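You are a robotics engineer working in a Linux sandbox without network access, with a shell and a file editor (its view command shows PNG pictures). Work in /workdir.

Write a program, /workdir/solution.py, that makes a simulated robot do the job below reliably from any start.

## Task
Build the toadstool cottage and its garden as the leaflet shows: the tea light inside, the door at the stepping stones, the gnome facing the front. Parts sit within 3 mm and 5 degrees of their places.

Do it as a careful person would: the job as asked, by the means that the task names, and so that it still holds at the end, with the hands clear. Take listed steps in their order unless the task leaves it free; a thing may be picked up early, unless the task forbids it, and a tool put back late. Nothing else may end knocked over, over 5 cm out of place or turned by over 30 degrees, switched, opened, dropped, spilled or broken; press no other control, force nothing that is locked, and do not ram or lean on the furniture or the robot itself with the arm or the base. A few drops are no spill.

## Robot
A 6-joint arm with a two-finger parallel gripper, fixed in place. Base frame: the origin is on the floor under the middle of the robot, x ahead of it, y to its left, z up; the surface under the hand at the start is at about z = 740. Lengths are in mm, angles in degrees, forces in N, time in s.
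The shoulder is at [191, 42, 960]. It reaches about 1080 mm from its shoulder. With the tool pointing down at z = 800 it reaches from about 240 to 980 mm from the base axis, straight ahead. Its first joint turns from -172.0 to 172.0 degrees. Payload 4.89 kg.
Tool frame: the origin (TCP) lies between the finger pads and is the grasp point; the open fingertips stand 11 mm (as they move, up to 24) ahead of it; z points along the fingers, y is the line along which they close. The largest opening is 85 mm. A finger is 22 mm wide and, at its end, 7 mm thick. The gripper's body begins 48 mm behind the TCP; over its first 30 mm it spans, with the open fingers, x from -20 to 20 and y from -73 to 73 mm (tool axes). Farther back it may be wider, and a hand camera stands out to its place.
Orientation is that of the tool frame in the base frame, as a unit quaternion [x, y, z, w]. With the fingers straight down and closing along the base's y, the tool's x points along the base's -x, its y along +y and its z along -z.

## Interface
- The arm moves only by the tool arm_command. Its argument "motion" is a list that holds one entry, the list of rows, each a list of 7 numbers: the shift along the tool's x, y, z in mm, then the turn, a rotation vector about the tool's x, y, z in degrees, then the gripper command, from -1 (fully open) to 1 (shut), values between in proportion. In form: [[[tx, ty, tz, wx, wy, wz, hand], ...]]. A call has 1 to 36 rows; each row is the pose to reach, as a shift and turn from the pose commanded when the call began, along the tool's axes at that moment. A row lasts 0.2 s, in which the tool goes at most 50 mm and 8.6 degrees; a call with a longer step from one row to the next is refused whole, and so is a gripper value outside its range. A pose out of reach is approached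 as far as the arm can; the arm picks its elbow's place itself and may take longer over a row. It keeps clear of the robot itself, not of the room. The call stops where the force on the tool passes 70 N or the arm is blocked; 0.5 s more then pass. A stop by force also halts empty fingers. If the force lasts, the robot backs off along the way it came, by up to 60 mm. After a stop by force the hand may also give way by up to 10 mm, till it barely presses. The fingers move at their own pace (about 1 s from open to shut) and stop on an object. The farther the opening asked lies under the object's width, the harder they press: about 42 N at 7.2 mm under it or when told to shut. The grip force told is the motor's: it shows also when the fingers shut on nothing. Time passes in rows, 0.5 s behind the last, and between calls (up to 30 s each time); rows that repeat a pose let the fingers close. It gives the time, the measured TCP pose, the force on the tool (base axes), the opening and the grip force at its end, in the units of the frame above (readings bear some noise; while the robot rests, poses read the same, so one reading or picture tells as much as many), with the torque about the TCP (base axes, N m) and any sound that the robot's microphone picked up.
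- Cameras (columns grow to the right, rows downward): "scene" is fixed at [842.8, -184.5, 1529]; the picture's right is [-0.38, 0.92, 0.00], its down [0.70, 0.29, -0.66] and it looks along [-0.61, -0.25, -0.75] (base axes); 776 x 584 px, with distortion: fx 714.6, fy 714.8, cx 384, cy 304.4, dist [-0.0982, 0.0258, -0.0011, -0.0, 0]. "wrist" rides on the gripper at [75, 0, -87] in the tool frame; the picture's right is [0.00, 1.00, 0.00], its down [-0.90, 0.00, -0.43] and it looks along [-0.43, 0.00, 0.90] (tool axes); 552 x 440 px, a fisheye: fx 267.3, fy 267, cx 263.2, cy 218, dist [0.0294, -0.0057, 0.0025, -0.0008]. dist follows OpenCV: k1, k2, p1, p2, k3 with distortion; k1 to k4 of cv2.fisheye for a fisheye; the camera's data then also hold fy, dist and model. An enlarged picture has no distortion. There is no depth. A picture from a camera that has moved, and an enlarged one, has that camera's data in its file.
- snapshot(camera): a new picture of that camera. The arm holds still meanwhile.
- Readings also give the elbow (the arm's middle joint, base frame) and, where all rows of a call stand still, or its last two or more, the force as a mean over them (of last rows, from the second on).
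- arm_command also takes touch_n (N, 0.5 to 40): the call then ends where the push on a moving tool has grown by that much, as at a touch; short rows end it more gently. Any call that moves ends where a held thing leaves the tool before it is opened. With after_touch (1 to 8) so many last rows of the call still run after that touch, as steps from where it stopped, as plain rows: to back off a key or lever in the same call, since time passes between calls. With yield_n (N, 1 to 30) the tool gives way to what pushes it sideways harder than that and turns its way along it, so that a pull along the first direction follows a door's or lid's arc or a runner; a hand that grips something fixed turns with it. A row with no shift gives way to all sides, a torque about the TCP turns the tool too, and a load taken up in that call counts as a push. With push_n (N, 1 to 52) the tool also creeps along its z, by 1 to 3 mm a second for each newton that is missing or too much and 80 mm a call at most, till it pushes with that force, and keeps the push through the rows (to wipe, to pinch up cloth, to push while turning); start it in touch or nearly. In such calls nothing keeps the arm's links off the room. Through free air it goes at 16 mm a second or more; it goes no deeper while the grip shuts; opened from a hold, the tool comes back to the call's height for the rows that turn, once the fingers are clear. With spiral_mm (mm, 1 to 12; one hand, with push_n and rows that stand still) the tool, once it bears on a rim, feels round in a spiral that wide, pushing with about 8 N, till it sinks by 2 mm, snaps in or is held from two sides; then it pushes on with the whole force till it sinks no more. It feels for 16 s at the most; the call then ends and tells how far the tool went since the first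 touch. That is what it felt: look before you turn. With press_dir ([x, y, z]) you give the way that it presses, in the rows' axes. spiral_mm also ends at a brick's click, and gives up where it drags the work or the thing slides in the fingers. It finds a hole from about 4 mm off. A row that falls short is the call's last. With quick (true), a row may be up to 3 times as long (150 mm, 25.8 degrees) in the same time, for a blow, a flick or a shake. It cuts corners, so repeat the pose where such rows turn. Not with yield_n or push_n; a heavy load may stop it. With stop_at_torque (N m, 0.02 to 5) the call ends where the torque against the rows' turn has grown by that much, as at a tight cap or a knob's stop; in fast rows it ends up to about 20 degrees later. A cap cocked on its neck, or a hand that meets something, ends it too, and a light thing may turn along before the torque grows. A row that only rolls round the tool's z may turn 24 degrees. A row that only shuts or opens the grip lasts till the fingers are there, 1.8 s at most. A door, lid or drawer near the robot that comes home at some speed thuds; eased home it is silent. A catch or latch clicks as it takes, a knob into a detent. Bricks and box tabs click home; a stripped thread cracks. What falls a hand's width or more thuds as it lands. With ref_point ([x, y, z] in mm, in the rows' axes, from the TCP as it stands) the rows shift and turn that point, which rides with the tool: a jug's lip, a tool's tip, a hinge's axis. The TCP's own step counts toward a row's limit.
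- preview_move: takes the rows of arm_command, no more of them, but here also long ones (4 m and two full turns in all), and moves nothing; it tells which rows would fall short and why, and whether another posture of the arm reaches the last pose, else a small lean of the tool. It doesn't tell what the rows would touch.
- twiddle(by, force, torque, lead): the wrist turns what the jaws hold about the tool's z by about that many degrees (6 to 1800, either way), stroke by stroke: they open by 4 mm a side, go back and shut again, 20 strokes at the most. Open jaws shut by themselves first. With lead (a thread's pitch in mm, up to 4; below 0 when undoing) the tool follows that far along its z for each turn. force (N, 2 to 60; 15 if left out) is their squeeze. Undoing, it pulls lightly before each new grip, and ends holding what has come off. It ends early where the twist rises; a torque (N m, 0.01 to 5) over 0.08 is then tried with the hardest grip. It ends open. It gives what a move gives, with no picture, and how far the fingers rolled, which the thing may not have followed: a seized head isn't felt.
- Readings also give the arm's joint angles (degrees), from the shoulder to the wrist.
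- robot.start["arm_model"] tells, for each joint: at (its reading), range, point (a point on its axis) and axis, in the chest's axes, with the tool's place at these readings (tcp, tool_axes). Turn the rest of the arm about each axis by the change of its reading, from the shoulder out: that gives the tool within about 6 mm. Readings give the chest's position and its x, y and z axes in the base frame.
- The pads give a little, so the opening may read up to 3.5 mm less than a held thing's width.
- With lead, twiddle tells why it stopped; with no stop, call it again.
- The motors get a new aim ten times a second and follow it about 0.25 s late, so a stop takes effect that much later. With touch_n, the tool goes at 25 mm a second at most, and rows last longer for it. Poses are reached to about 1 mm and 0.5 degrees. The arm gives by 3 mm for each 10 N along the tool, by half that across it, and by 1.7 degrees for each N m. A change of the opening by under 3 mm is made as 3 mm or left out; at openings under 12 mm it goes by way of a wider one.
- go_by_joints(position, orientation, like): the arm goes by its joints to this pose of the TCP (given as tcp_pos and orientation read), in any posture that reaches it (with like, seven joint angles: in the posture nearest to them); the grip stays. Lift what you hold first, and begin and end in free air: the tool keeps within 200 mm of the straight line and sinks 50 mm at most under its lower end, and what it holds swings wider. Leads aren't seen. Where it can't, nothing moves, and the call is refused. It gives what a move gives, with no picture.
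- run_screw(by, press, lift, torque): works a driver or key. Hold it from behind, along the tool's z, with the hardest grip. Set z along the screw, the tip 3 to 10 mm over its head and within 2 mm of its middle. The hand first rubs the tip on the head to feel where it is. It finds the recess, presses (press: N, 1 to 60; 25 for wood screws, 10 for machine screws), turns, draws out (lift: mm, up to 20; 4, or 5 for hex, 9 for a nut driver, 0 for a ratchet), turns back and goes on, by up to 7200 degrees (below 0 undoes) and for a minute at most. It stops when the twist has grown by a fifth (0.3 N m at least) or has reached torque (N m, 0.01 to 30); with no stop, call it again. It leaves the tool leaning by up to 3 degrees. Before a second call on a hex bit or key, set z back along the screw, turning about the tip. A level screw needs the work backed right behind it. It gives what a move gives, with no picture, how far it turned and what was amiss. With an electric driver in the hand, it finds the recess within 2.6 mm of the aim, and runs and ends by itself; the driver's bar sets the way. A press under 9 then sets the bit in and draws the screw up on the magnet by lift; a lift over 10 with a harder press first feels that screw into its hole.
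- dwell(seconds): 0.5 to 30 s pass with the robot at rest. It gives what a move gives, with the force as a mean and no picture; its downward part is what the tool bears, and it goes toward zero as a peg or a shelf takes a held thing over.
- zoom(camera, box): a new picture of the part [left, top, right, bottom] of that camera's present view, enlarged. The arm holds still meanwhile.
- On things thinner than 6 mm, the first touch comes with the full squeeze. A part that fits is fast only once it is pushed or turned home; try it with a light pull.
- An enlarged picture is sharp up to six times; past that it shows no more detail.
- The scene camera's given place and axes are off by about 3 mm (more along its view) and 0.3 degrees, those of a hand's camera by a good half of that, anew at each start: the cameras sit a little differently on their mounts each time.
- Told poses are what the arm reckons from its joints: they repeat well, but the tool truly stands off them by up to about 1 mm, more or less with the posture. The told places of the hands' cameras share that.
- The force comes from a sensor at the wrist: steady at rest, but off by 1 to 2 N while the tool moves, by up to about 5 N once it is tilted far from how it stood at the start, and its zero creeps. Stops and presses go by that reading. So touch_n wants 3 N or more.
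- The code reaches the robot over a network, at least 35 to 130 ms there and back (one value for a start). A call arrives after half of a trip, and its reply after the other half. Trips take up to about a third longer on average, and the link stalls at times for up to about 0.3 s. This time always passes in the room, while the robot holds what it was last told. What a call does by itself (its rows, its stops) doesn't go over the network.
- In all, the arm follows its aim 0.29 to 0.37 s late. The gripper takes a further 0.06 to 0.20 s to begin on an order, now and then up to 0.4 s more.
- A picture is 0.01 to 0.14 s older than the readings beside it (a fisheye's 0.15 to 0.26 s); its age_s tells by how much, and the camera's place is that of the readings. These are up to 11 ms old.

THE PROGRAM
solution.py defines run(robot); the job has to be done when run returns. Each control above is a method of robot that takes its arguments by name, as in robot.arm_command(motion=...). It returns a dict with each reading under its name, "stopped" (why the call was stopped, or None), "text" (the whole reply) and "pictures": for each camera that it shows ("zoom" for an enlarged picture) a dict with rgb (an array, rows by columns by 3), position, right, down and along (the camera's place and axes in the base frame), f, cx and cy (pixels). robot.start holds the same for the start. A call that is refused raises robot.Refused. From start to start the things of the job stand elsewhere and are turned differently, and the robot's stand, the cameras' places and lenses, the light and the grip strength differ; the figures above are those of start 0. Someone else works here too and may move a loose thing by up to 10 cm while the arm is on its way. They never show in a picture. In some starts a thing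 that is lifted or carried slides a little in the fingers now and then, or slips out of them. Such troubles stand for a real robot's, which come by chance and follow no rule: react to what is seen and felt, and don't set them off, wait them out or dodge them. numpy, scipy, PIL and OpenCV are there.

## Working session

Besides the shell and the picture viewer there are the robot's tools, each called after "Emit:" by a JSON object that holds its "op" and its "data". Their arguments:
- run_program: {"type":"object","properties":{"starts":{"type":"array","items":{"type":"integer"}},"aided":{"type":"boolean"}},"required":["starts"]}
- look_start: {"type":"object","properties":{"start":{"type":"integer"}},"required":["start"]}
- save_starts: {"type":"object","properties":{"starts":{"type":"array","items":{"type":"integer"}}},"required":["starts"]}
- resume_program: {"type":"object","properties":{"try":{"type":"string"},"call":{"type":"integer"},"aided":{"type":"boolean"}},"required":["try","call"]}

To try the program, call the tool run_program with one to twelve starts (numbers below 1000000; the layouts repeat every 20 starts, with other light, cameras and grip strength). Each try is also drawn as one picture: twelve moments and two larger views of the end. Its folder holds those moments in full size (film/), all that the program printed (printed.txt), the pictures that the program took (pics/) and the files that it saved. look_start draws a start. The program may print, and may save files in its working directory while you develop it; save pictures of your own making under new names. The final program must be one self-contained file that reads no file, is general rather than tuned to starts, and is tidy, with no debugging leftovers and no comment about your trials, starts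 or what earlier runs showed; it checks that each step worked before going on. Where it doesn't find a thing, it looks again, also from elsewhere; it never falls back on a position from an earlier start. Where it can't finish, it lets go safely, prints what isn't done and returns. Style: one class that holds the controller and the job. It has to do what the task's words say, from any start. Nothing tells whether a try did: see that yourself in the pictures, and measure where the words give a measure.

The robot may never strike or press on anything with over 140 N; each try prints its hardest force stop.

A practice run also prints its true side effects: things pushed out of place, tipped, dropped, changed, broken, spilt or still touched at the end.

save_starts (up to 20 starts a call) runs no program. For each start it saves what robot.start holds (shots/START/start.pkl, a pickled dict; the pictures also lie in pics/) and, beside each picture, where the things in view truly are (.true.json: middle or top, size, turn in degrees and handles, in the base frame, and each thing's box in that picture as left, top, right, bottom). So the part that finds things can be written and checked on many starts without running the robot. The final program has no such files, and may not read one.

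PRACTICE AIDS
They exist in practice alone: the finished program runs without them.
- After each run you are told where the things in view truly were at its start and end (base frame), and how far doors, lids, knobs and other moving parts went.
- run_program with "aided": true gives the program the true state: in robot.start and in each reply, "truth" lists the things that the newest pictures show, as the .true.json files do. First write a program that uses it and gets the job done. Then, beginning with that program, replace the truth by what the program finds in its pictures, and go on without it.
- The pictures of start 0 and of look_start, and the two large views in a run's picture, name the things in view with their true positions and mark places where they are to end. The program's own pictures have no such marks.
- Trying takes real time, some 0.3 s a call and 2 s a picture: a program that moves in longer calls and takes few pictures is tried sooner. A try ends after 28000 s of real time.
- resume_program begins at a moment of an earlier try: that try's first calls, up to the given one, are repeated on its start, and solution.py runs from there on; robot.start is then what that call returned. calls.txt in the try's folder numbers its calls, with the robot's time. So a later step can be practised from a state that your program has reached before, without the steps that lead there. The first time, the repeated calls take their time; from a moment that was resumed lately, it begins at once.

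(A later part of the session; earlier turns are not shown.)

```bash
cd /workdir && wc -l src/* && cat src/a_geometry.py src/b_kit.py
```

```text
  227 src/a_geometry.py
  221 src/b_kit.py
  291 src/c_vision.py
  104 src/d_hand.py
  555 src/e_builder.py
   62 src/z_dev.py
 1460 total
"""Builds the toadstool cottage night light and its garden, in the order of its leaflet.

Every piece of the kit is described as a few convex solids.  The same description serves to find the
piece in the hand camera's pictures (by its edges and colours) and to choose grips that keep the hand
clear of everything else.  Poses are 4 x 4 matrices; lengths are in mm and angles in degrees.
"""
import itertools
from types import SimpleNamespace as Record

import cv2
import numpy as np
from scipy.spatial import ConvexHull
from scipy.spatial.transform import Rotation


# ---------------------------------------------------------------------------------------------- poses

def pose(x=0.0, y=0.0, z=0.0, yaw=0.0, pitch=0.0, roll=0.0):
    T = np.eye(4)
    T[:3, :3] = Rotation.from_euler("ZYX", [yaw, pitch, roll], degrees=True).as_matrix()
    T[:3, 3] = x, y, z
    return T


def nudge(v):
    """The pose given by a shift and a rotation vector."""
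    T = np.eye(4)
    T[:3, :3] = Rotation.from_rotvec(v[3:6], degrees=True).as_matrix()
    T[:3, 3] = v[:3]
    return T


def inverse(T):
    return np.linalg.inv(T)


def apply(T, points):
    return np.asarray(points, float) @ T[:3, :3].T + T[:3, 3]


def shifted(T, by):
    moved = T.copy()
    moved[:3, 3] += by
    return moved


def raised(T, height):
    return shifted(T, (0, 0, height))


def unit(v):
    return v / (np.linalg.norm(v, axis=-1, keepdims=True) + 1e-12)


def wrap(angle):
    return (angle + 180) % 360 - 180


def heading(T):
    return np.degrees(np.arctan2(-T[0, 1], T[1, 1]))


def lean(T):
    return np.degrees(np.arccos(np.clip(T[2, 2], -1, 1)))


def distance(A, B):
    return np.linalg.norm(A[:3, 3] - B[:3, 3])


def angle_between(A, B):
    return np.degrees(Rotation.from_matrix(A[:3, :3].T @ B[:3, :3]).magnitude())


def turned_about(T, point, yaw):
    pivot = pose(*point)
    return pivot @ pose(yaw=yaw) @ inverse(pivot) @ T


# --------------------------------------------------------------------------------------------- solids

def solid(corners, colour, step=1.0):
    """A convex solid: its planes, points along its edges and points on its skin."""
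    corners = np.asarray(corners, float)
    hull = ConvexHull(corners)
    normals = hull.equations[:, :3]
    edges = []
    for i, k in itertools.product(range(len(normals)), range(3)):
        j = hull.neighbors[i, k]
        bend = normals[i] @ normals[j]
        if j > i and bend < 1 - 1e-6:
            a, b = corners[np.delete(hull.simplices[i], k)]
            count = int(round(np.linalg.norm(b - a) / step))
            for t in (np.arange(count) + 0.5) / max(count, 1):
                edges.append(np.r_[a + t * (b - a), unit(b - a), normals[i], normals[j], bend < 0.7])
    triangles = corners[hull.simplices]
    areas = np.linalg.norm(np.cross(*(triangles[:, 1:] - triangles[:, :1]).swapaxes(0, 1)), axis=1) / 2
    count = max(8, int(areas.sum() / (2 * step) ** 2))
    face = np.searchsorted(np.cumsum(areas), (np.arange(count) + 0.5) / count * areas.sum())
    spread = np.arange(count)[:, None] * [0.7548776662, 0.5698402910] % 1
    spread = np.where(spread.sum(1, keepdims=True) > 1, 1 - spread, spread)
    skin = np.einsum("nk,nkd->nd", np.c_[spread, 1 - spread.sum(1)], triangles[face])
    middle = (corners.min(0) + corners.max(0)) / 2
    return Record(planes=np.unique(hull.equations.round(6), axis=0), edges=np.reshape(edges, (-1, 13)),
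                  skin=np.c_[skin, normals[face]], colour=colour, middle=middle,
                  radius=np.linalg.norm(corners - middle, axis=1).max())


def placed(s, T):
    """The solid, moved to that pose."""
    turned = lambda columns: (columns.reshape(-1, 3) @ T[:3, :3].T).reshape(columns.shape)
    return Record(planes=s.planes @ inverse(T), colour=s.colour, middle=apply(T, s.middle), radius=s.radius,
                  edges=np.c_[apply(T, s.edges[:, :3]), turned(s.edges[:, 3:12]), s.edges[:, 12]],
                  skin=np.c_[apply(T, s.skin[:, :3]), turned(s.skin[:, 3:])])


def box(xs, ys, zs):
    return np.array(list(itertools.product(xs, ys, zs)), float)


def lathe(profile, x=0.0, y=0.0, sides=24):
    """Corners of a body of revolution, from (radius, height) pairs."""
    a = np.arange(sides) * 2 * np.pi / sides
    grow = 1 + (np.pi / sides) ** 2 / 3
    return np.vstack([np.c_[x + grow * r * np.cos(a), y + grow * r * np.sin(a), np.full(sides, z)]
                      for r, z in profile])


def ball(x, y, z, radius):
    a = np.radians(np.arange(-80, 81, 20))
    return lathe(zip(radius * np.cos(a), z + radius * np.sin(a)), x, y, 16)


def slab(outline, z0, z1):
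    return np.array([(x, y, z) for x, y in outline for z in (z0, z1)])


def round_peg(radius, length, x=0.0):
    return lathe([(radius - 1, 0), (radius, 1), (radius, length)], x, sides=16)


def square_peg(half, length):
    foot = (1.1 - half, half - 1.1)
    return np.vstack([box(foot, foot, [0]), box((-half, half), (-half, half), (1.1, length))])


def round_hole(x, y, radius, z=0.0, colour="dark"):
    return solid(lathe([(radius, z), (radius, z + 0.15)], x, y, 16 if radius < 8 else 40), colour, 0.7)


def square_hole(x, y, half):
    return solid(box((x - half, x + half), (y - half, y + half), (0, 0.15)), "dark", 0.7)


def body(solids):
    """Several solids as one rigid body."""
    edges = np.vstack([s.edges for s in solids])
    skin = np.vstack([s.skin for s in solids])
    cloud = np.vstack([edges[:, :3], skin[:, :3]])
    cloud = cloud[np.unique((cloud / 2).round(), axis=0, return_index=True)[1]]
    middle = (cloud.min(0) + cloud.max(0)) / 2
    return Record(solids=solids, edges=edges, skin=skin, cloud=cloud, middle=middle,
                  colours=np.concatenate([[s.colour] * len(s.skin) for s in solids]),
                  radius=np.linalg.norm(cloud - middle, axis=1).max())


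def thinned(rows, most):
    """Indices of evenly spread rows."""
    return np.linspace(0, len(rows) - 1, min(most, len(rows))).round().astype(int)


def share_inside(points, bodies):
    """The share of the points that lie well inside any of the placed bodies."""
    inside = np.zeros(len(points), bool)
    for shape, T in bodies:
        local = apply(inverse(T), points)
        for s in shape.solids:
            if np.linalg.norm(local - s.middle, axis=1).min() < s.radius:
                inside |= (local @ s.planes[:, :3].T + s.planes[:, 3]).max(1) < 0.5
    return inside.mean()


def hidden(points, eye, bodies, slack):
    """Which of the points the placed bodies hide from the eye."""
    blocked = np.zeros(len(points), bool)
    points = points + slack * unit(eye - points)
    for shape, T in bodies:
        back = inverse(T)
        starts = apply(back, points)
        rays = apply(back, eye) - starts
        ahead, lengths = unit(rays), np.linalg.norm(rays, axis=1)

        def passing(item):
            to = item.middle - starts
            along = np.clip(np.sum(to * ahead, 1), 0, lengths)
            return ~blocked & (np.linalg.norm(to - along[:, None] * ahead, axis=1) < item.radius)

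        if not passing(shape).any():
            continue
        for s in shape.solids:
            near = np.flatnonzero(passing(s))
            outside = starts[near] @ s.planes[:, :3].T + s.planes[:, 3] + 0.03
            rate = rays[near] @ s.planes[:, :3].T
            t = -outside / np.where(np.abs(rate) < 1e-9, 1e-9, rate)
            enters = np.where(rate < -1e-9, t, 0).max(1, initial=0)
            blocked[near] = enters < np.where(rate < -1e-9, 1, t).min(1, initial=1)
    return blocked


def visible_edges(shape, T, eye, others=()):
    """Points of the body's creases and outline seen from the eye, with their directions (body frame)."""
    E = shape.edges
    to_eye = apply(inverse(T), eye) - E[:, :3]
    first, second = np.sum(E[:, 6:9] * to_eye, 1) > 0, np.sum(E[:, 9:12] * to_eye, 1) > 0
    E = E[(first != second) | (first & (E[:, 12] > 0))]
    return E[~hidden(apply(T, E[:, :3]), eye, [(shape, T), *others], 0.4), :6]


def visible_skin(shape, T, eye, others=(), most=400):
    """Points of the body's skin that face the eye and are seen from it, with their colours."""
    S = shape.skin
    facing = np.sum(S[:, 3:] * unit(apply(inverse(T), eye) - S[:, :3]), 1)
    keep = np.flatnonzero(facing > 0.35)
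    keep = keep[::1 + len(keep) // most]
    keep = keep[~hidden(apply(T, S[keep, :3]), eye, [(shape, T), *others], 0.02)]
    return S[keep, :3], shape.colours[keep]



# -------------------------------------------------------------------------------------------- the kit
# A piece's frame has its origin under its middle and z up; the gnome and the door face along y.

PEG = 12.0
PLATE_THICKNESS = 19.0
BOARD_THICKNESS = 6.7
POST_HOLES = [(38, -38), (-38, -38), (38, 38), (-38, 38)]
FENCE_HOLES = [(-153, 20), (-153, 56), (-134, 72), (-98, 72)]
TRUNK_HOLE = (-124, -24)
GNOME_HOLE = (-76, 50)
POST_HEIGHT = 67.0
RECESS_DEPTH = 12.0


def plate_holes():
    return [round_hole(0, 0, 19.4), round_hole(*TRUNK_HOLE, 6.35), square_hole(*GNOME_HOLE, 4),
            *(square_hole(x, y, 5) for x, y in POST_HOLES), *(round_hole(x, y, 3.4) for x, y in FENCE_HOLES)]


def plate_solids():
    """The base plate, about the middle of the tea light's recess at the level of the lawn."""
    corners = [(x, y, 0) for x in (-153.5, 49.5) for y in (-49.5, 73.8)]
    outline = np.vstack([lathe([(11.5, 0)], x, y)[:, :2] for x, y, _ in corners])
    oval = lathe([(1, 0)])[:, :2] * (10.5, 7.3)
    return [solid(slab(outline, -PLATE_THICKNESS, -0.6), "rack", 2.5), solid(slab(outline, -0.6, 0), "lawn", 2.5),
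            *(solid(slab(oval + at, 0, 0.15), "grey") for at in ((0, 55), (-5, 72))), *plate_holes()]


def post_solids():
    rails = [box((3.45 * x, 8.9 * x), (3.45 * y, 8.9 * y), (PEG, 79)) for x in (-1, 1) for y in (-1, 1)]
    return [solid(square_peg(4.6, PEG), "wood"), *(solid(rail, "wood", 1.2) for rail in rails),
            solid(box((-4.6, 4.6), (-4.6, 4.6), (PEG, 79)), "wood", 1.2),
            solid(lathe([(3.4, 79), (3.4, 86), (2.4, 87)], sides=16), "wood", 0.7)]


def tea_light_solids():
    return [solid(lathe([(17.5, 0), (18.2, 0.7), (18.2, 16.5), (17.5, 17.2)], sides=32), "white"),
            solid(lathe([(2, 18), (3.9, 23), (3, 28), (0.6, 34)], sides=12), "yellow")]


def arch(half, foot, top, proud, colour):
    a = np.radians(np.arange(0, 181, 15))
    outline = [(-half, foot), (half, foot), *zip(half * np.cos(a), top - half + half * np.sin(a))]
    return solid([(x, y, z) for x, z in outline for y in (-proud, proud)], colour)


def wall_solids(door):
    sheet = solid(box((-33, 33), (-3, 3), (0, 64)), "cream", 1.2)
    if door:
        return [sheet, arch(15, 0.5, 47, 3.15, "bark"), arch(4.7, 30, 39.5, 3.3, "yellow")]
    return [sheet, arch(12, 25, 54, 3.15, "bark"), arch(10, 27, 52, 3.3, "yellow")]


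def frame_solids():
    """Sectors round the middle hole, with the peg holes marked on both faces."""
    a = np.radians(np.arange(0, 361, 15))
    ring = np.c_[np.cos(a), np.sin(a)]
    rim = 50 * ring / np.abs(ring).max(1, keepdims=True)
    sectors = [solid(slab([*(26.95 * ring[k:k + 2]), *rim[k:k + 2]], 0, 10), "board", 1.2) for k in range(24)]
    for s in sectors:
        s.edges = s.edges[(np.abs(s.edges[:, :2]).max(1) > 49.9) & (np.abs(s.edges[:, 5]) < 0.5)
                          | (np.hypot(*s.edges[:, :2].T) < 27.0) & (np.abs(s.edges[:, 5]) < 0.5)]
    return sectors + [round_hole(x, y, 3.8, z) for x, y in POST_HOLES for z in (-0.15, 10)]


def dome_height(r):
    return 9 + 45 * np.sqrt(1 - (r / 70.2) ** 2)


def roof_solids():
    radii = 70.2 * np.sin(np.radians(np.arange(9, 90.1, 9)).clip(0, 1.5707))
    solids = [solid(lathe([(69, 6), *zip(radii, dome_height(radii))], sides=48), "red", 2),
              solid(lathe([(25, 0), (26, 1), (26, 6)], sides=32), "wood", 2),
              solid(lathe([(11, 52), (11, 74)]), "bark"), round_hole(0, 0, 3.4, 74)]
    for k in range(12):
        r, radial = (33, 7.8) if k % 2 == 0 else (57, 6.6)
        spot = np.vstack([lathe([(s, 0)], sides=16)[:, :2] for s in (0.5, 1)]) * (radial, 8.4) + (r, 0)
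        skin = np.c_[spot, dome_height(np.hypot(*spot.T)) + 0.3]
        solids.append(solid(apply(pose(yaw=30 * k), np.vstack([skin, [0.9 * r, 0, dome_height(r) - 5]])), "white"))
    return solids


def puff_solids():
    balls = [(0, 18, 6.2), (-1.8, 25.5, 8.7), (2.5, 35, 7.2)]
    return [solid(round_peg(2.9, 13), "wood", 0.6), *(solid(ball(x, 0, z, r), "grey", 0.7) for x, z, r in balls)]


def trunk_solids():
    return [solid(round_peg(5.9, 32), "bark", 0.8),
            solid(lathe([(3.4, 32), (3.4, 82), (2.4, 83)], sides=16), "bark", 0.8)]


def tier_solids(radius, top_radius, height):
    profile = [(radius - 2.5, 0), (radius, 3.5), (radius, 7), (top_radius, height)]
    cone = solid(lathe(profile, sides=32), "fir")
    ends = (-0.15, height) if top_radius > 4 else (-0.15,)
    return [cone, *(round_hole(0, 0, 3.75, z) for z in ends)]


def fence_solids():
    picket = [(-3.55, PEG), (3.55, PEG), (-3.55, 37), (3.55, 37), (-0.5, 42), (0.5, 42)]
    pickets = [[(at + x, y, z) for x, z in picket for y in (-3, 3)] for at in (-18, -6, 6, 18)]
    rails = [box((-24.1, 24.1), (-1.5, 1.5), (z - 2, z + 2)) for z in (20, 31)]
    return [solid(corners, "white", 0.8) for corners in (*pickets, *rails, *(round_peg(3, PEG, x) for x in (-18, 18)))]


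def gnome_solids():
    beard = [(12.7 * np.sin(a), 12.7 * np.cos(a), z) for z in np.linspace(16.5, 36.5, 6)
             for a in np.linspace(-1, 1, 9) * (z - 16.3) / 20.5]
    return [solid(square_peg(3.5, PEG), "wood", 0.7),
            solid(lathe([(11.3, PEG), (12.2, 13.5), (12.2, 28), (11.3, 36.6)]), "blue", 0.7),
            solid(lathe([(11.3, 36.6), (0.9, 62.5)]), "orange", 0.7),
            solid([*beard, (0, 0, 26)], "cream", 0.5), solid(ball(0, 11.8, 33.5, 3.7), "pink", 0.4)]


def lying_poses(shape, rolls):
    """The ways in which the body comes to rest on a flat surface, other than upright."""
    centre = shape.skin[:, :3].mean(0)
    rests = []
    for roll in rolls:
        poses = [pose(pitch=pitch) @ pose(yaw=roll) for pitch in range(50, 184, 2)]
        heights = np.array([apply(T, centre)[2] - apply(T, shape.cloud)[:, 2].min() for T in poses])
        for k in range(1, len(poses) - 1):
            if heights[k] == heights[max(0, k - 8):k + 9].min() and (k < 60 or roll == rolls[0]):
                rests.append(shifted(poses[k], (0, 0, heights[k]) - apply(poses[k], centre)))
    return rests


def pinch(at, width, bite, direction=0, play=90, cost=0.0):
    """A place to grip a piece.

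    at: the middle of the grip; width: the piece's width there; bite: how far the fingertips should reach
    past the middle; direction: the closing line's turn from y, which may vary by the play.
    """
    return Record(at=at, width=width, bite=bite, direction=direction, play=play, cost=cost)


def kind(name, solids, turns, pinches, rolls=(0,), squeeze=None):
    """A sort of piece.

    turns: how many turns about its axis look alike (0 for a round piece); rolls: the turns about that
    axis with which it may lie; squeeze: for a soft piece, how far under its width the fingers may close.
    """
    shape = body(solids)
    return Record(name=name, shape=shape, turns=turns, pinches=pinches, squeeze=squeeze,
                  lying=lying_poses(shape, rolls))


def make_kinds():
    """All sorts of pieces, the ones that are easiest to tell coming first."""
    wall = [pinch((0, 0, 56), 6, 8, play=0), pinch((0, 0, 46), 66, 6, 90, 0, cost=8)]
    fence = [pinch((0, 0, 30), 6, 8, play=0), pinch((0, 0, 31), 48.2, 4, 90, 0, cost=8)]
    frame = [pinch(apply(pose(yaw=a), (0, 38.4, 5)), 23, 8, a, 0) for a in range(0, 360, 90)]
    return {k.name: k for k in (
        kind("roof", roof_solids(), 6, [pinch((0, 0, 65), 22, 8)], ()),
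        kind("ceiling frame", frame_solids(), 4, frame, ()),
        kind("door wall", wall_solids(True), 2, wall, (90,)),
        kind("window wall", wall_solids(False), 2, wall, (90,)),
        kind("post", post_solids(), 4, [pinch((0, 0, 70), 18, 8, a, 0) for a in (0, 90)]),
        kind("tea light", tea_light_solids(), 0, [pinch((0, 0, 15), 36.4, 2.5)]),
        kind("large fir tier", tier_solids(27.3, 11, 22), 0, [pinch((0, 0, 5.5), 54, 3.5)]),
        kind("middle fir tier", tier_solids(22.3, 9, 20), 0, [pinch((0, 0, 5.5), 44, 3.5)]),
        kind("top fir tier", tier_solids(16.2, 2, 28), 0, [pinch((0, 0, 5.5), 32, 3.5)]),
        kind("fence", fence_solids(), 2, fence, (90,)),
        kind("gnome", gnome_solids(), 1, [pinch((0, 0, 23), 24, 7, 90)], range(0, 360, 45), squeeze=4),
        kind("fir trunk", trunk_solids(), 0, [pinch((0, 0, 72), 6.8, 10)]),
        kind("smoke puff", puff_solids(), 1, [pinch((-1.8, 0, 25.5), 17, 5)], range(0, 360, 90)))}


def make_racks(kinds):
    """The racks that the pieces come in.  A slot is a kind's name and the pose in which that kind stands."""
    def rack(turns, bars, slots, spare=()):
        solids = [solid(bar, "rack", 2) for bar in bars]
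        loaded = solids + [placed(s, T) for name, T in slots for s in kinds[name].shape.solids]
        return Record(bare=body(solids), shape=body(loaded), turns=turns, slots=[*slots, *spare])

    def row(*items):
        return [(name, pose(x, y, 3)) for name, x, y in items]

    return [rack(2, [box((-93, 93), (-17.8, 17.8), (0, 15))], row(*(("post", x, 0) for x in (-75, -25, 25, 75)))),
            rack(1, [box((-143, 143), (-16, 16), (0, 15))],
                 row(("fence", -111, 0), ("fence", -33, 0), ("fir trunk", 125, 0)),
                 row(("gnome", 33.3, 0), ("smoke puff", 80, 0))),
            rack(1, [box((-45, 45), (-75, 75), (0, 13))],
                 row(("door wall", 0, 57), *(("window wall", 0, y) for y in (19, -19, -57)))),
            rack(2, [box((x - 3.8, x + 3.8), (-60, 60), (0, 9)) for x in (-25, 25)], [("ceiling frame", pose(z=9))])]


def make_board():
    return Record(shape=body([solid(box((-300, 300), (-285, 285), (-BOARD_THICKNESS, 0)), "board", 4)]), turns=2)


def make_leaflet():
    return Record(shape=body([solid(apply(pose(roll=29), box((-207, 207), (-2, 0), (0, 302))), "white", 3)]), turns=1)


def make_steps():
    """The leaflet's steps: the kind, its place on the plate, how far it slides in, and the steps that bear it."""
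    steps = []

    def add(name, place, depth, hosts=()):
        steps.append(Record(name=name, place=place, depth=depth, hosts=hosts, piece=None))
        return steps[-1]

    posts = [add("post", pose(x, y, -PEG), PEG) for x, y in POST_HOLES]
    add("tea light", pose(z=-RECESS_DEPTH), RECESS_DEPTH)
    for name, a, b, yaw in (("window wall", 0, 1, 180), ("window wall", 0, 2, -90), ("window wall", 1, 3, 90),
                            ("door wall", 2, 3, 0)):
        add(name, pose(*np.add(POST_HOLES[a], POST_HOLES[b]) / 2, 0, yaw), POST_HEIGHT, (posts[a], posts[b]))
    frame = add("ceiling frame", pose(z=POST_HEIGHT), 8, posts)
    roof = add("roof", pose(z=POST_HEIGHT + 4), 6, (frame,))
    add("smoke puff", pose(z=POST_HEIGHT + 78 - PEG), PEG, (roof,))
    trunk = add("fir trunk", pose(*TRUNK_HOLE, -PEG), PEG)
    for name, height in (("large fir tier", 20), ("middle fir tier", 42), ("top fir tier", 62)):
        add(name, pose(*TRUNK_HOLE, height), 71 - height, (trunk,))
    for first, yaw in ((0, 90), (2, 0)):
        add("fence", pose(*np.mean(FENCE_HOLES[first:first + 2], 0), -PEG, yaw), PEG)
    add("gnome", pose(*GNOME_HOLE, -PEG), PEG)
    return steps
```

```bash
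cd /workdir && cat src/c_vision.py src/d_hand.py
```

```text
# --------------------------------------------------------------------------------------------- vision

FAINT_EDGE = 0.008
CELL = 2.5

# Log of red / green, of blue / green and of the brightness against the lawn's, then how much each varies.
COLOURS = {
    "lawn": (-0.52, -0.65, 0.0, 0.09, 0.12, 0.6), "fir": (-0.55, -0.28, -0.4, 0.2, 0.1, 0.7),
    "red": (1.08, -0.05, -0.2, 0.3, 0.12, 0.7), "white": (0.005, 0.0, 0.8, 0.045, 0.06, 0.5),
    "cream": (0.04, -0.085, 0.55, 0.045, 0.06, 0.7), "grey": (-0.02, 0.05, 0.3, 0.05, 0.07, 0.6),
    "board": (0.13, -0.225, 0.6, 0.06, 0.09, 0.6), "wood": (0.23, -0.305, 0.1, 0.07, 0.1, 0.8),
    "bark": (0.28, -0.2, -0.3, 0.12, 0.15, 0.6), "rack": (0.245, -0.19, -0.3, 0.09, 0.13, 0.5),
    "blue": (-0.19, 0.43, -0.1, 0.18, 0.2, 0.7), "orange": (0.68, -0.65, 0.1, 0.17, 0.22, 0.7),
    "pink": (0.26, -0.1, 0.5, 0.1, 0.1, 0.7), "yellow": (0.22, -0.71, 0.15, 0.1, 0.28, 0.7),
    "dark": (0.0, -0.2, -1.0, 0.7, 0.4, 1.0)}


def camera_pose(picture):
    T = np.eye(4)
    T[:3, :3] = np.array([picture["right"], picture["down"], picture["along"]]).T
    T[:3, :3] = Rotation.from_matrix(T[:3, :3]).as_matrix()
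    T[:3, 3] = picture["position"]
    return T


def through_lens(lens, local):
    """Pixels of points given in the camera's frame."""
    xy = local[..., :2] / np.maximum(local[..., 2:], 1e-3)
    if lens.get("model") == "fisheye":
        r = np.linalg.norm(xy, axis=-1, keepdims=True) + 1e-9
        theta = np.arctan(r)
        xy = xy / r * theta * np.polyval([*lens["dist"][3::-1], 1], theta ** 2)
    elif lens.get("model") == "radial":
        k1, k2, _, _, k3 = lens["dist"]
        xy = xy * np.polyval([k3, k2, k1, 1], np.minimum(np.square(xy).sum(-1, keepdims=True), 1))
    return xy * [lens["f"], lens.get("fy", lens["f"])] + [lens["cx"], lens["cy"]]


def make_view(picture, camera, cast=(0, 0, 4.4)):
    """A picture made ready for measuring: brightness and two colour differences, evenly scaled."""
    rgb = picture["rgb"].astype(np.float32)
    red, green, blue = cv2.split(cv2.GaussianBlur(rgb, (0, 0), 1.0))
    bright = (red + green + blue) / 3
    level = cv2.GaussianBlur(bright, (0, 0), 12) + 0.5 * bright.mean() + 5
    channels = cv2.merge([0.7 * bright, red - green, (red + green) / 2 - blue])
    red, green, blue = np.log(red + 4), np.log(green + 4), np.log(blue + 4)
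    tint = cv2.merge([red - green, blue - green, (red + green + blue) / 3]) - np.float32(cast)
    return Record(lens={k: v for k, v in picture.items() if k != "rgb"}, camera=camera, rgb=rgb,
                  channels=channels, level=level, tint=tint, maps={}, others=[], hand=None)


def project(view, points):
    return through_lens(view.lens, apply(inverse(view.camera), points))


def in_picture(view, pixels, margin=3):
    height, width = view.level.shape
    return np.all((pixels > margin) & (pixels < [width - 1 - margin, height - 1 - margin]), axis=-1)


def sample(image, pixels):
    """The image's values at the pixels (rows x columns x 2)."""
    pixels = np.clip(pixels, -9, 9999).astype(np.float32)
    return cv2.remap(image, pixels[..., 0], pixels[..., 1], cv2.INTER_LINEAR, borderMode=cv2.BORDER_REPLICATE)


def likeness(view, colour):
    """A map of how much each pixel is of that colour (0 to 1)."""
    if colour not in view.maps:
        middle, spread = np.float32(COLOURS[colour]).reshape(2, 3)
        view.maps[colour] = np.exp(-0.5 * np.square((view.tint - middle) / spread).sum(-1))
    return view.maps[colour]


def edge_field(view, blur):
    """A map of edge strength (0 to 1) times the cosine and the sine of twice the edge normal's angle."""
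    blur = 2 ** (round(2 * np.log2(max(blur, 1))) / 2)
    if blur not in view.maps:
        gx = cv2.Sobel(view.channels, cv2.CV_32F, 1, 0, scale=1 / 8) / view.level[..., None]
        gy = cv2.Sobel(view.channels, cv2.CV_32F, 0, 1, scale=1 / 8) / view.level[..., None]
        xx, yy, xy = (cv2.GaussianBlur((a * b).sum(-1), (0, 0), blur) for a, b in ((gx, gx), (gy, gy), (gx, gy)))
        view.maps[blur] = cv2.merge([xx - yy, 2 * xy]) / (xx + yy + FAINT_EDGE ** 2)[..., None]
    return view.maps[blur]


def doubled(normals):
    return np.stack([normals[..., 0] ** 2 - normals[..., 1] ** 2, 2 * normals[..., 0] * normals[..., 1]], -1)


def trace(view, shape, T, most=500):
    """The body's edges in a view: points (body frame), pixels, normals and pixels per mm."""
    E = visible_edges(shape, T, view.camera[:3, 3], view.others)
    pixels = project(view, apply(T, E[:, :3]))
    along = project(view, apply(T, E[:, :3] + 0.1 * E[:, 3:])) - pixels
    scale = view.lens["f"] / np.maximum(apply(inverse(view.camera) @ T, E[:, :3])[:, 2], 1)
    keep = np.flatnonzero(in_picture(view, pixels) & (np.linalg.norm(along, axis=1) > 0.03 * scale))
    keep = keep[::1 + len(keep) // most]
    return Record(points=E[keep, :3], pixels=pixels[keep], scale=scale[keep],
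                  normals=unit(along[keep]) @ [[0, 1], [-1, 0]])


def edge_offsets(view, edges, reach):
    """For each traced point: how far (mm) along its normal the picture has an edge, and how clear it is."""
    scale = np.median(edges.scale)
    pace = max(1.0, scale / 5)
    half = int(np.ceil(max(2.5, reach * scale / pace))) + 1
    steps = np.arange(-half, half + 1) * pace
    lines = edges.pixels[:, None] + steps[:, None] * edges.normals[:, None]
    side = (edges.normals @ [[0, 1], [-1, 0]])[:, None] * max(1.0, 0.3 * scale)
    profile = sum(sample(view.channels, lines + k * side) for k in range(-2, 3)) / 5
    slope = np.linalg.norm(profile[:, 2:] - profile[:, :-2], axis=-1) / 2
    slope /= sample(view.level, edges.pixels[:, None])
    middle = slope[:, 1:-1]
    peaks = (middle >= slope[:, :-2]) & (middle > slope[:, 2:])
    clear = middle ** 2 / (middle ** 2 + FAINT_EDGE ** 2)
    best = np.argmax(peaks * clear * np.sqrt(middle) * np.exp(-1.5 * (steps[2:-2] / steps[-2]) ** 2), axis=1)
    rows = np.arange(len(best))
    a, b, c = (slope[rows, best + k] for k in range(3))
    between = np.clip((a - c) / (2 * (a - 2 * b + c) - 1e-9), -0.5, 0.5)
    return (steps[2:-2][best] + pace * between) / edges.scale, (peaks * clear)[rows, best]


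def fit_edges(views, shape, place, spread, reaches):
    """Least squares on edge offsets.  place(v) gives the body's pose in each view's camera frame."""
    spread = np.asarray(spread, float)
    free = np.flatnonzero(spread > 0)
    v = np.zeros(len(spread))
    for reach in reaches:
        local = place(v)
        probes = [place(v + 0.01 * np.eye(len(v))[k]) for k in free]
        rows, offsets, weights = [], [], []
        for i, view in enumerate(views):
            edges = trace(view, shape, view.camera @ local[i])
            if len(edges.points) < 8:
                continue
            offset, clear = edge_offsets(view, edges, reach)
            moves = [through_lens(view.lens, apply(p[i], edges.points)) - edges.pixels for p in probes]
            rows.append(np.einsum("knd,nd->nk", moves, edges.normals) / (0.01 * edges.scale[:, None]))
            offsets.append(offset)
            weights.append(clear / (0.3 ** 2 + (1.0 / edges.scale) ** 2) * min(1.0, 100 / len(offset)))
        if not rows:
            break
        J, offset, weight = np.vstack(rows), np.concatenate(offsets), np.concatenate(weights)
        step = np.zeros(len(free))
        for width in reach * np.array([1.0, 0.6, 0.4, 0.3]):
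            w = weight / (1 + ((offset - J @ step) / max(width, 0.2)) ** 2) ** 2
            normal = J.T @ (J * w[:, None]) + np.diag(spread[free] ** -2)
            step = np.linalg.solve(normal, J.T @ (w * offset) - v[free] / spread[free] ** 2)
        v[free] += step
    return v


def refine(views, shape, T, spread, axes=None, reaches=(2.0, 1.2, 0.7, 0.5)):
    """The pose near T that suits the views best.  spread: how far it may be off along and about the axes."""
    axes = pose(*apply(T, shape.middle)) if axes is None else axes
    cameras = [inverse(view.camera) for view in views]
    tail = inverse(axes) @ T

    def place(v):
        moved = axes @ nudge(v) @ tail
        return [c @ moved for c in cameras]

    return axes @ nudge(fit_edges(views, shape, place, spread, reaches)) @ tail



def template(shape, T, eye, others=(), most=60):
    """What the eye sees of the placed body: edge points, their directions, skin points and their colours."""
    E = visible_edges(shape, T, eye, others)
    E = E[thinned(E, most)]
    skin, colours = visible_skin(shape, T, eye, others, 3 * most)
    keep = thinned(skin, most)
    return Record(points=apply(T, E[:, :3]), directions=E[:, 3:] @ T[:3, :3].T,
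                  skin=apply(T, skin[keep]), colours=colours[keep])


def slide(view, model, shifts, slack):
    """How well a template suits a view at each shift: sums for edges and colours, and the points counted."""
    sums = np.zeros((4, len(shifts)))
    if len(model.points) < 4 or len(model.skin) < 4:
        return sums
    back = inverse(view.camera)
    moves = (shifts @ back[:3, :3].T).astype(np.float32)
    middle = apply(back, model.skin.mean(0)) + moves
    seen = np.flatnonzero(in_picture(view, through_lens(view.lens, middle), -80) & (middle[:, 2] > 20))
    if not len(seen):
        return sums
    moves, points = moves[seen, None], apply(back, model.points)
    pixels = through_lens(view.lens, points.astype(np.float32) + moves)
    ends = through_lens(view.lens, (points + model.directions @ back[:3, :3].T).astype(np.float32) + moves)
    field = sample(edge_field(view, slack * view.lens["f"] / np.median(middle[seen, 2])), pixels)
    inside = in_picture(view, pixels) / len(points)
    sums[:2, seen] = -(np.sum(field * doubled(unit(ends - pixels)), -1) * inside).sum(1), inside.sum(1)
    for colour in set(model.colours):
        pixels = through_lens(view.lens, apply(back, model.skin[model.colours == colour]).astype(np.float32) + moves)
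        inside = in_picture(view, pixels) / len(model.skin)
        sums[2:, seen] += (sample(likeness(view, colour), pixels) * inside).sum(1), inside.sum(1)
    return sums


def merit(sums):
    """One figure (0 to 1) from the sums that slide gives."""
    return np.sqrt(np.maximum(sums[0], 0) / np.maximum(sums[1], 0.7) * sums[2] / np.maximum(sums[3], 0.7))


def grid(reach, step):
    marks = np.arange(-round(reach / step), round(reach / step) + 1) * step
    return np.array([(x, y, 0) for x in marks for y in marks], float)


def best_near(views, shape, poses, shifts, slack, most=60):
    """The best of these poses and shifts, and its merit."""
    best = (0.0, poses[0])
    for T in poses:
        merits = merit(sum(slide(view, template(shape, T, view.camera[:3, 3], view.others, most), shifts, slack)
                           for view in views))
        if merits.max() > best[0]:
            best = (merits.max(), shifted(T, shifts[merits.argmax()]))
    return best


def rating(views, shape, T):
    return best_near(views, shape, [T], np.zeros((1, 3)), 0.35, 200)[0]


def showing(views, shape, T):
    """The views that the body's place falls into."""
    corners = apply(T, shape.cloud[thinned(shape.cloud, 40)])
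    return [view for view in views if in_picture(view, project(view, corners)).mean() > 0.3]


def chart(views, points, margin):
    """A top view of the ground round the points; its layers, one for each height and cue, are made on demand."""
    low, high = np.min(points, 0)[:2] - margin, np.max(points, 0)[:2] + margin
    ground = np.stack(np.meshgrid(*(np.arange(a, b, CELL) for a, b in zip(low, high))), -1)
    return Record(views=views, ground=ground, pixels={}, layers={})


def layer(area, cue, height):
    """A colour's likeness or the edge field at that height, as the mean over the chart's views."""
    height = 6 * round(height / 6)
    if height not in area.pixels:
        points = np.dstack([area.ground, np.full(area.ground.shape[:2], height)])
        area.pixels[height] = [project(view, points).astype(np.float32) for view in area.views]
    if (cue, height) not in area.layers:
        total, count = 0, 0
        for view, pixels in zip(area.views, area.pixels[height]):
            inside = in_picture(view, pixels)
            if not inside.any():
                continue
            if cue == "edges":
                ahead = np.gradient(pixels, axis=1)
                blur = 0.7 * np.median(np.linalg.norm(ahead[inside], axis=-1))
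                field = sample(edge_field(view, blur), pixels)
                values = -field.view(np.complex64)[..., 0] * np.conj(unit(ahead).view(np.complex64)[..., 0]) ** 2
            else:
                values = sample(likeness(view, cue), pixels)
            total, count = total + values * inside, count + inside.astype(np.float32)
        area.layers[cue, height] = total / np.maximum(count, 1) + np.zeros(area.ground.shape[:2], np.float32)
    return area.layers[cue, height]


def sweep(area, shape, rests, yaws):
    """Yields likely poses, the likeliest first: each resting pose is tried at every yaw all over the chart."""
    size = np.array(area.ground.shape[:2])

    def summed(terms):
        total = np.zeros(size, np.float32)
        for values, point, factor in terms:
            by = np.clip((point[1::-1] / CELL).round().astype(int), -size, size)
            source, target = (tuple(slice(max(0, d), n + min(0, d)) for d, n in zip(way, size)) for way in (by, -by))
            total[target] += np.real(values[source] * factor)
        return np.maximum(total, 0) / max(len(terms), 1)

    poses, best, which = [], np.zeros(size), np.zeros(size, int)
    for rest in rests:
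        model = template(shape, rest, rest[:3, 3] + (0, 0, 900), most=50)
        for yaw in yaws:
            turn = pose(yaw=yaw)
            ways = np.exp(2j * np.angle(apply(turn, model.directions) @ [1, 1j, 0])).astype(np.complex64)
            edges = summed([(layer(area, "edges", p[2]), p, way) for p, way in zip(apply(turn, model.points), ways)])
            colours = summed([(layer(area, c, p[2]), p, 1) for p, c in zip(apply(turn, model.skin), model.colours)])
            merits = np.sqrt(edges * colours)
            which[merits > best] = len(poses)
            best = np.maximum(best, merits)
            poses.append(turn @ rest)
    while best.max() > 0.12:
        cell = np.unravel_index(best.argmax(), best.shape)
        yield shifted(poses[which[cell]], (*area.ground[cell], 0))
        best[np.linalg.norm(area.ground - area.ground[cell], axis=-1) < 0.5 * shape.radius] = 0


# ------------------------------------------------------------------------------------------- the hand
# The hand's frame is the tool's, turned so that z points from the fingertips to the wrist.  The fingers
# close along y and the camera sits on the -x side.

TOOL = np.diag([-1.0, 1.0, -1.0, 1.0])
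OPEN = 85.0
TABLE_HEIGHT = 740.0
ARM_OFFSET = 191.0


def finger_reach(opening):
    """How far the fingertips stand ahead of the TCP."""
    return np.interp(opening, (0, 20, 40, 60, 85), (24.1, 23.9, 22.3, 19.0, 10.8))


def hand_boxes(opening):
    """Boxes round the hand, as ranges along x, y and z; the camera's comes first."""
    tip, half = -finger_reach(opening), opening / 2
    boxes = [((-98, -30), (-22, 22), (80, 118)), ((35, 57), (-17, 17), (82, 122)),
             ((-35, 35), (-35, 35), (90, 280)), ((-20, 20), (-73, 73), (48, 95))]
    links = [(7, 7, tip, tip + 4), (11, 7, tip + 3, tip + 38), (7.5, 14, tip + 6, tip + 42),
             (14, 25, tip + 40, 48), (14, 46 - half / 3, 33, 48)]
    for side, (x, thickness, low, high) in itertools.product((-1, 1), links):
        boxes.append(((-x, x), sorted((side * half, side * (half + thickness))), (low, high)))
    return np.array(boxes, float)


def lowest(boxes, T):
    return (boxes * T[2, :3, None]).min(2).sum(1).min() + T[2, 3]


def gap(cloud, boxes, poses):
    """The least distance (25 at most) between the points and the boxes at any of the poses."""
    least = 25.0
    low, high = boxes[:, :, 0].astype(np.float32), boxes[:, :, 1].astype(np.float32)
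    for T in poses:
        local = apply(inverse(T), cloud[cloud[:, 2] > lowest(boxes, T) - least]).astype(np.float32)
        local = local[np.all((local > low.min(0) - least) & (local < high.max(0) + least), axis=1), None]
        outside = np.maximum(np.maximum(low - local, local - high), 0)
        least = np.sqrt(np.square(outside).sum(-1).min(initial=least ** 2))
    return least


def neutral_yaw(position):
    """The hand's yaw at which the last joint is in the middle of its range."""
    x, y = position[:2]
    return np.degrees(np.arctan2(y, x) - np.arcsin(ARM_OFFSET / max(np.hypot(x, y), 1.5 * ARM_OFFSET)))


def wrist_turn(T):
    return wrap(heading(T) - neutral_yaw(T[:3, 3]))


def between(A, B, pace, turn=8.0):
    """Poses from A (left out) to B, at most pace mm apart, turning the way that the wrist's range allows."""
    ends = []
    for T in (A, B):
        yaw, pitch, roll = Rotation.from_matrix(T[:3, :3]).as_euler("ZYX", degrees=True)
        neutral = neutral_yaw(T[:3, 3])
        ends.append(np.r_[T[:3, 3], neutral + wrap(yaw - neutral), pitch, roll])
    change = ends[1] - ends[0]
    swing = np.linalg.norm(change[3:5]) + abs(change[5])
    count = int(max(1, np.ceil(np.linalg.norm(change[:3]) / pace), np.ceil(swing / turn)))
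    return [pose(*(ends[0] + change * k / count)) for k in range(1, count + 1)]


def through(poses, pace, turn=8.0):
    return [T for A, B in zip(poses, poses[1:]) for T in between(A, B, pace, turn)]


def alike(kind, T):
    """The poses in which the piece looks as it does at T."""
    count = kind.turns or 24
    return [T @ pose(yaw=360 * k / count) for k in range(count)]


def deviation(kind, A, B):
    """By how many mm and degrees two poses of a piece differ."""
    shift = np.linalg.norm(apply(A, kind.shape.middle) - apply(B, kind.shape.middle))
    turn = min(angle_between(T, B) for T in alike(kind, A)) if kind.turns else lean(inverse(A) @ B)
    return shift, turn


def grips(kind):
    """All ways to hold a piece, the best first.  Each has the hand's pose in the piece's frame."""
    found = []
    for p in kind.pinches:
        for off, side in itertools.product(range(-p.play, max(p.play, 1), 15), (0, 180)):
            for pitch, less, room in itertools.product(range(-60, 61, 15), (0, 3, 6), (14, 7)):
                cost = p.cost + abs(pitch) / 15 + less / 2 + (room < 10) + (off / 35) ** 2 * (kind.turns == 1)
                hand = pose(*p.at, p.direction + side + off, pitch) @ pose(z=finger_reach(p.width) - p.bite + less)
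                found.append(Record(cost=cost, hand=hand, width=p.width, opening=min(OPEN, p.width + room)))
    return sorted(found, key=lambda grip: grip.cost)


def search_pattern(step, rings):
    """Sideways offsets, from the middle outward."""
    offsets = [np.zeros(3)]
    for ring in range(1, rings + 1):
        angles = (np.arange(6 * ring) * (1 + 6 * (ring // 2)) % (6 * ring)) * 2 * np.pi / (6 * ring)
        offsets += list(ring * step * np.c_[np.cos(angles), np.sin(angles), 0 * angles])
    return offsets
```

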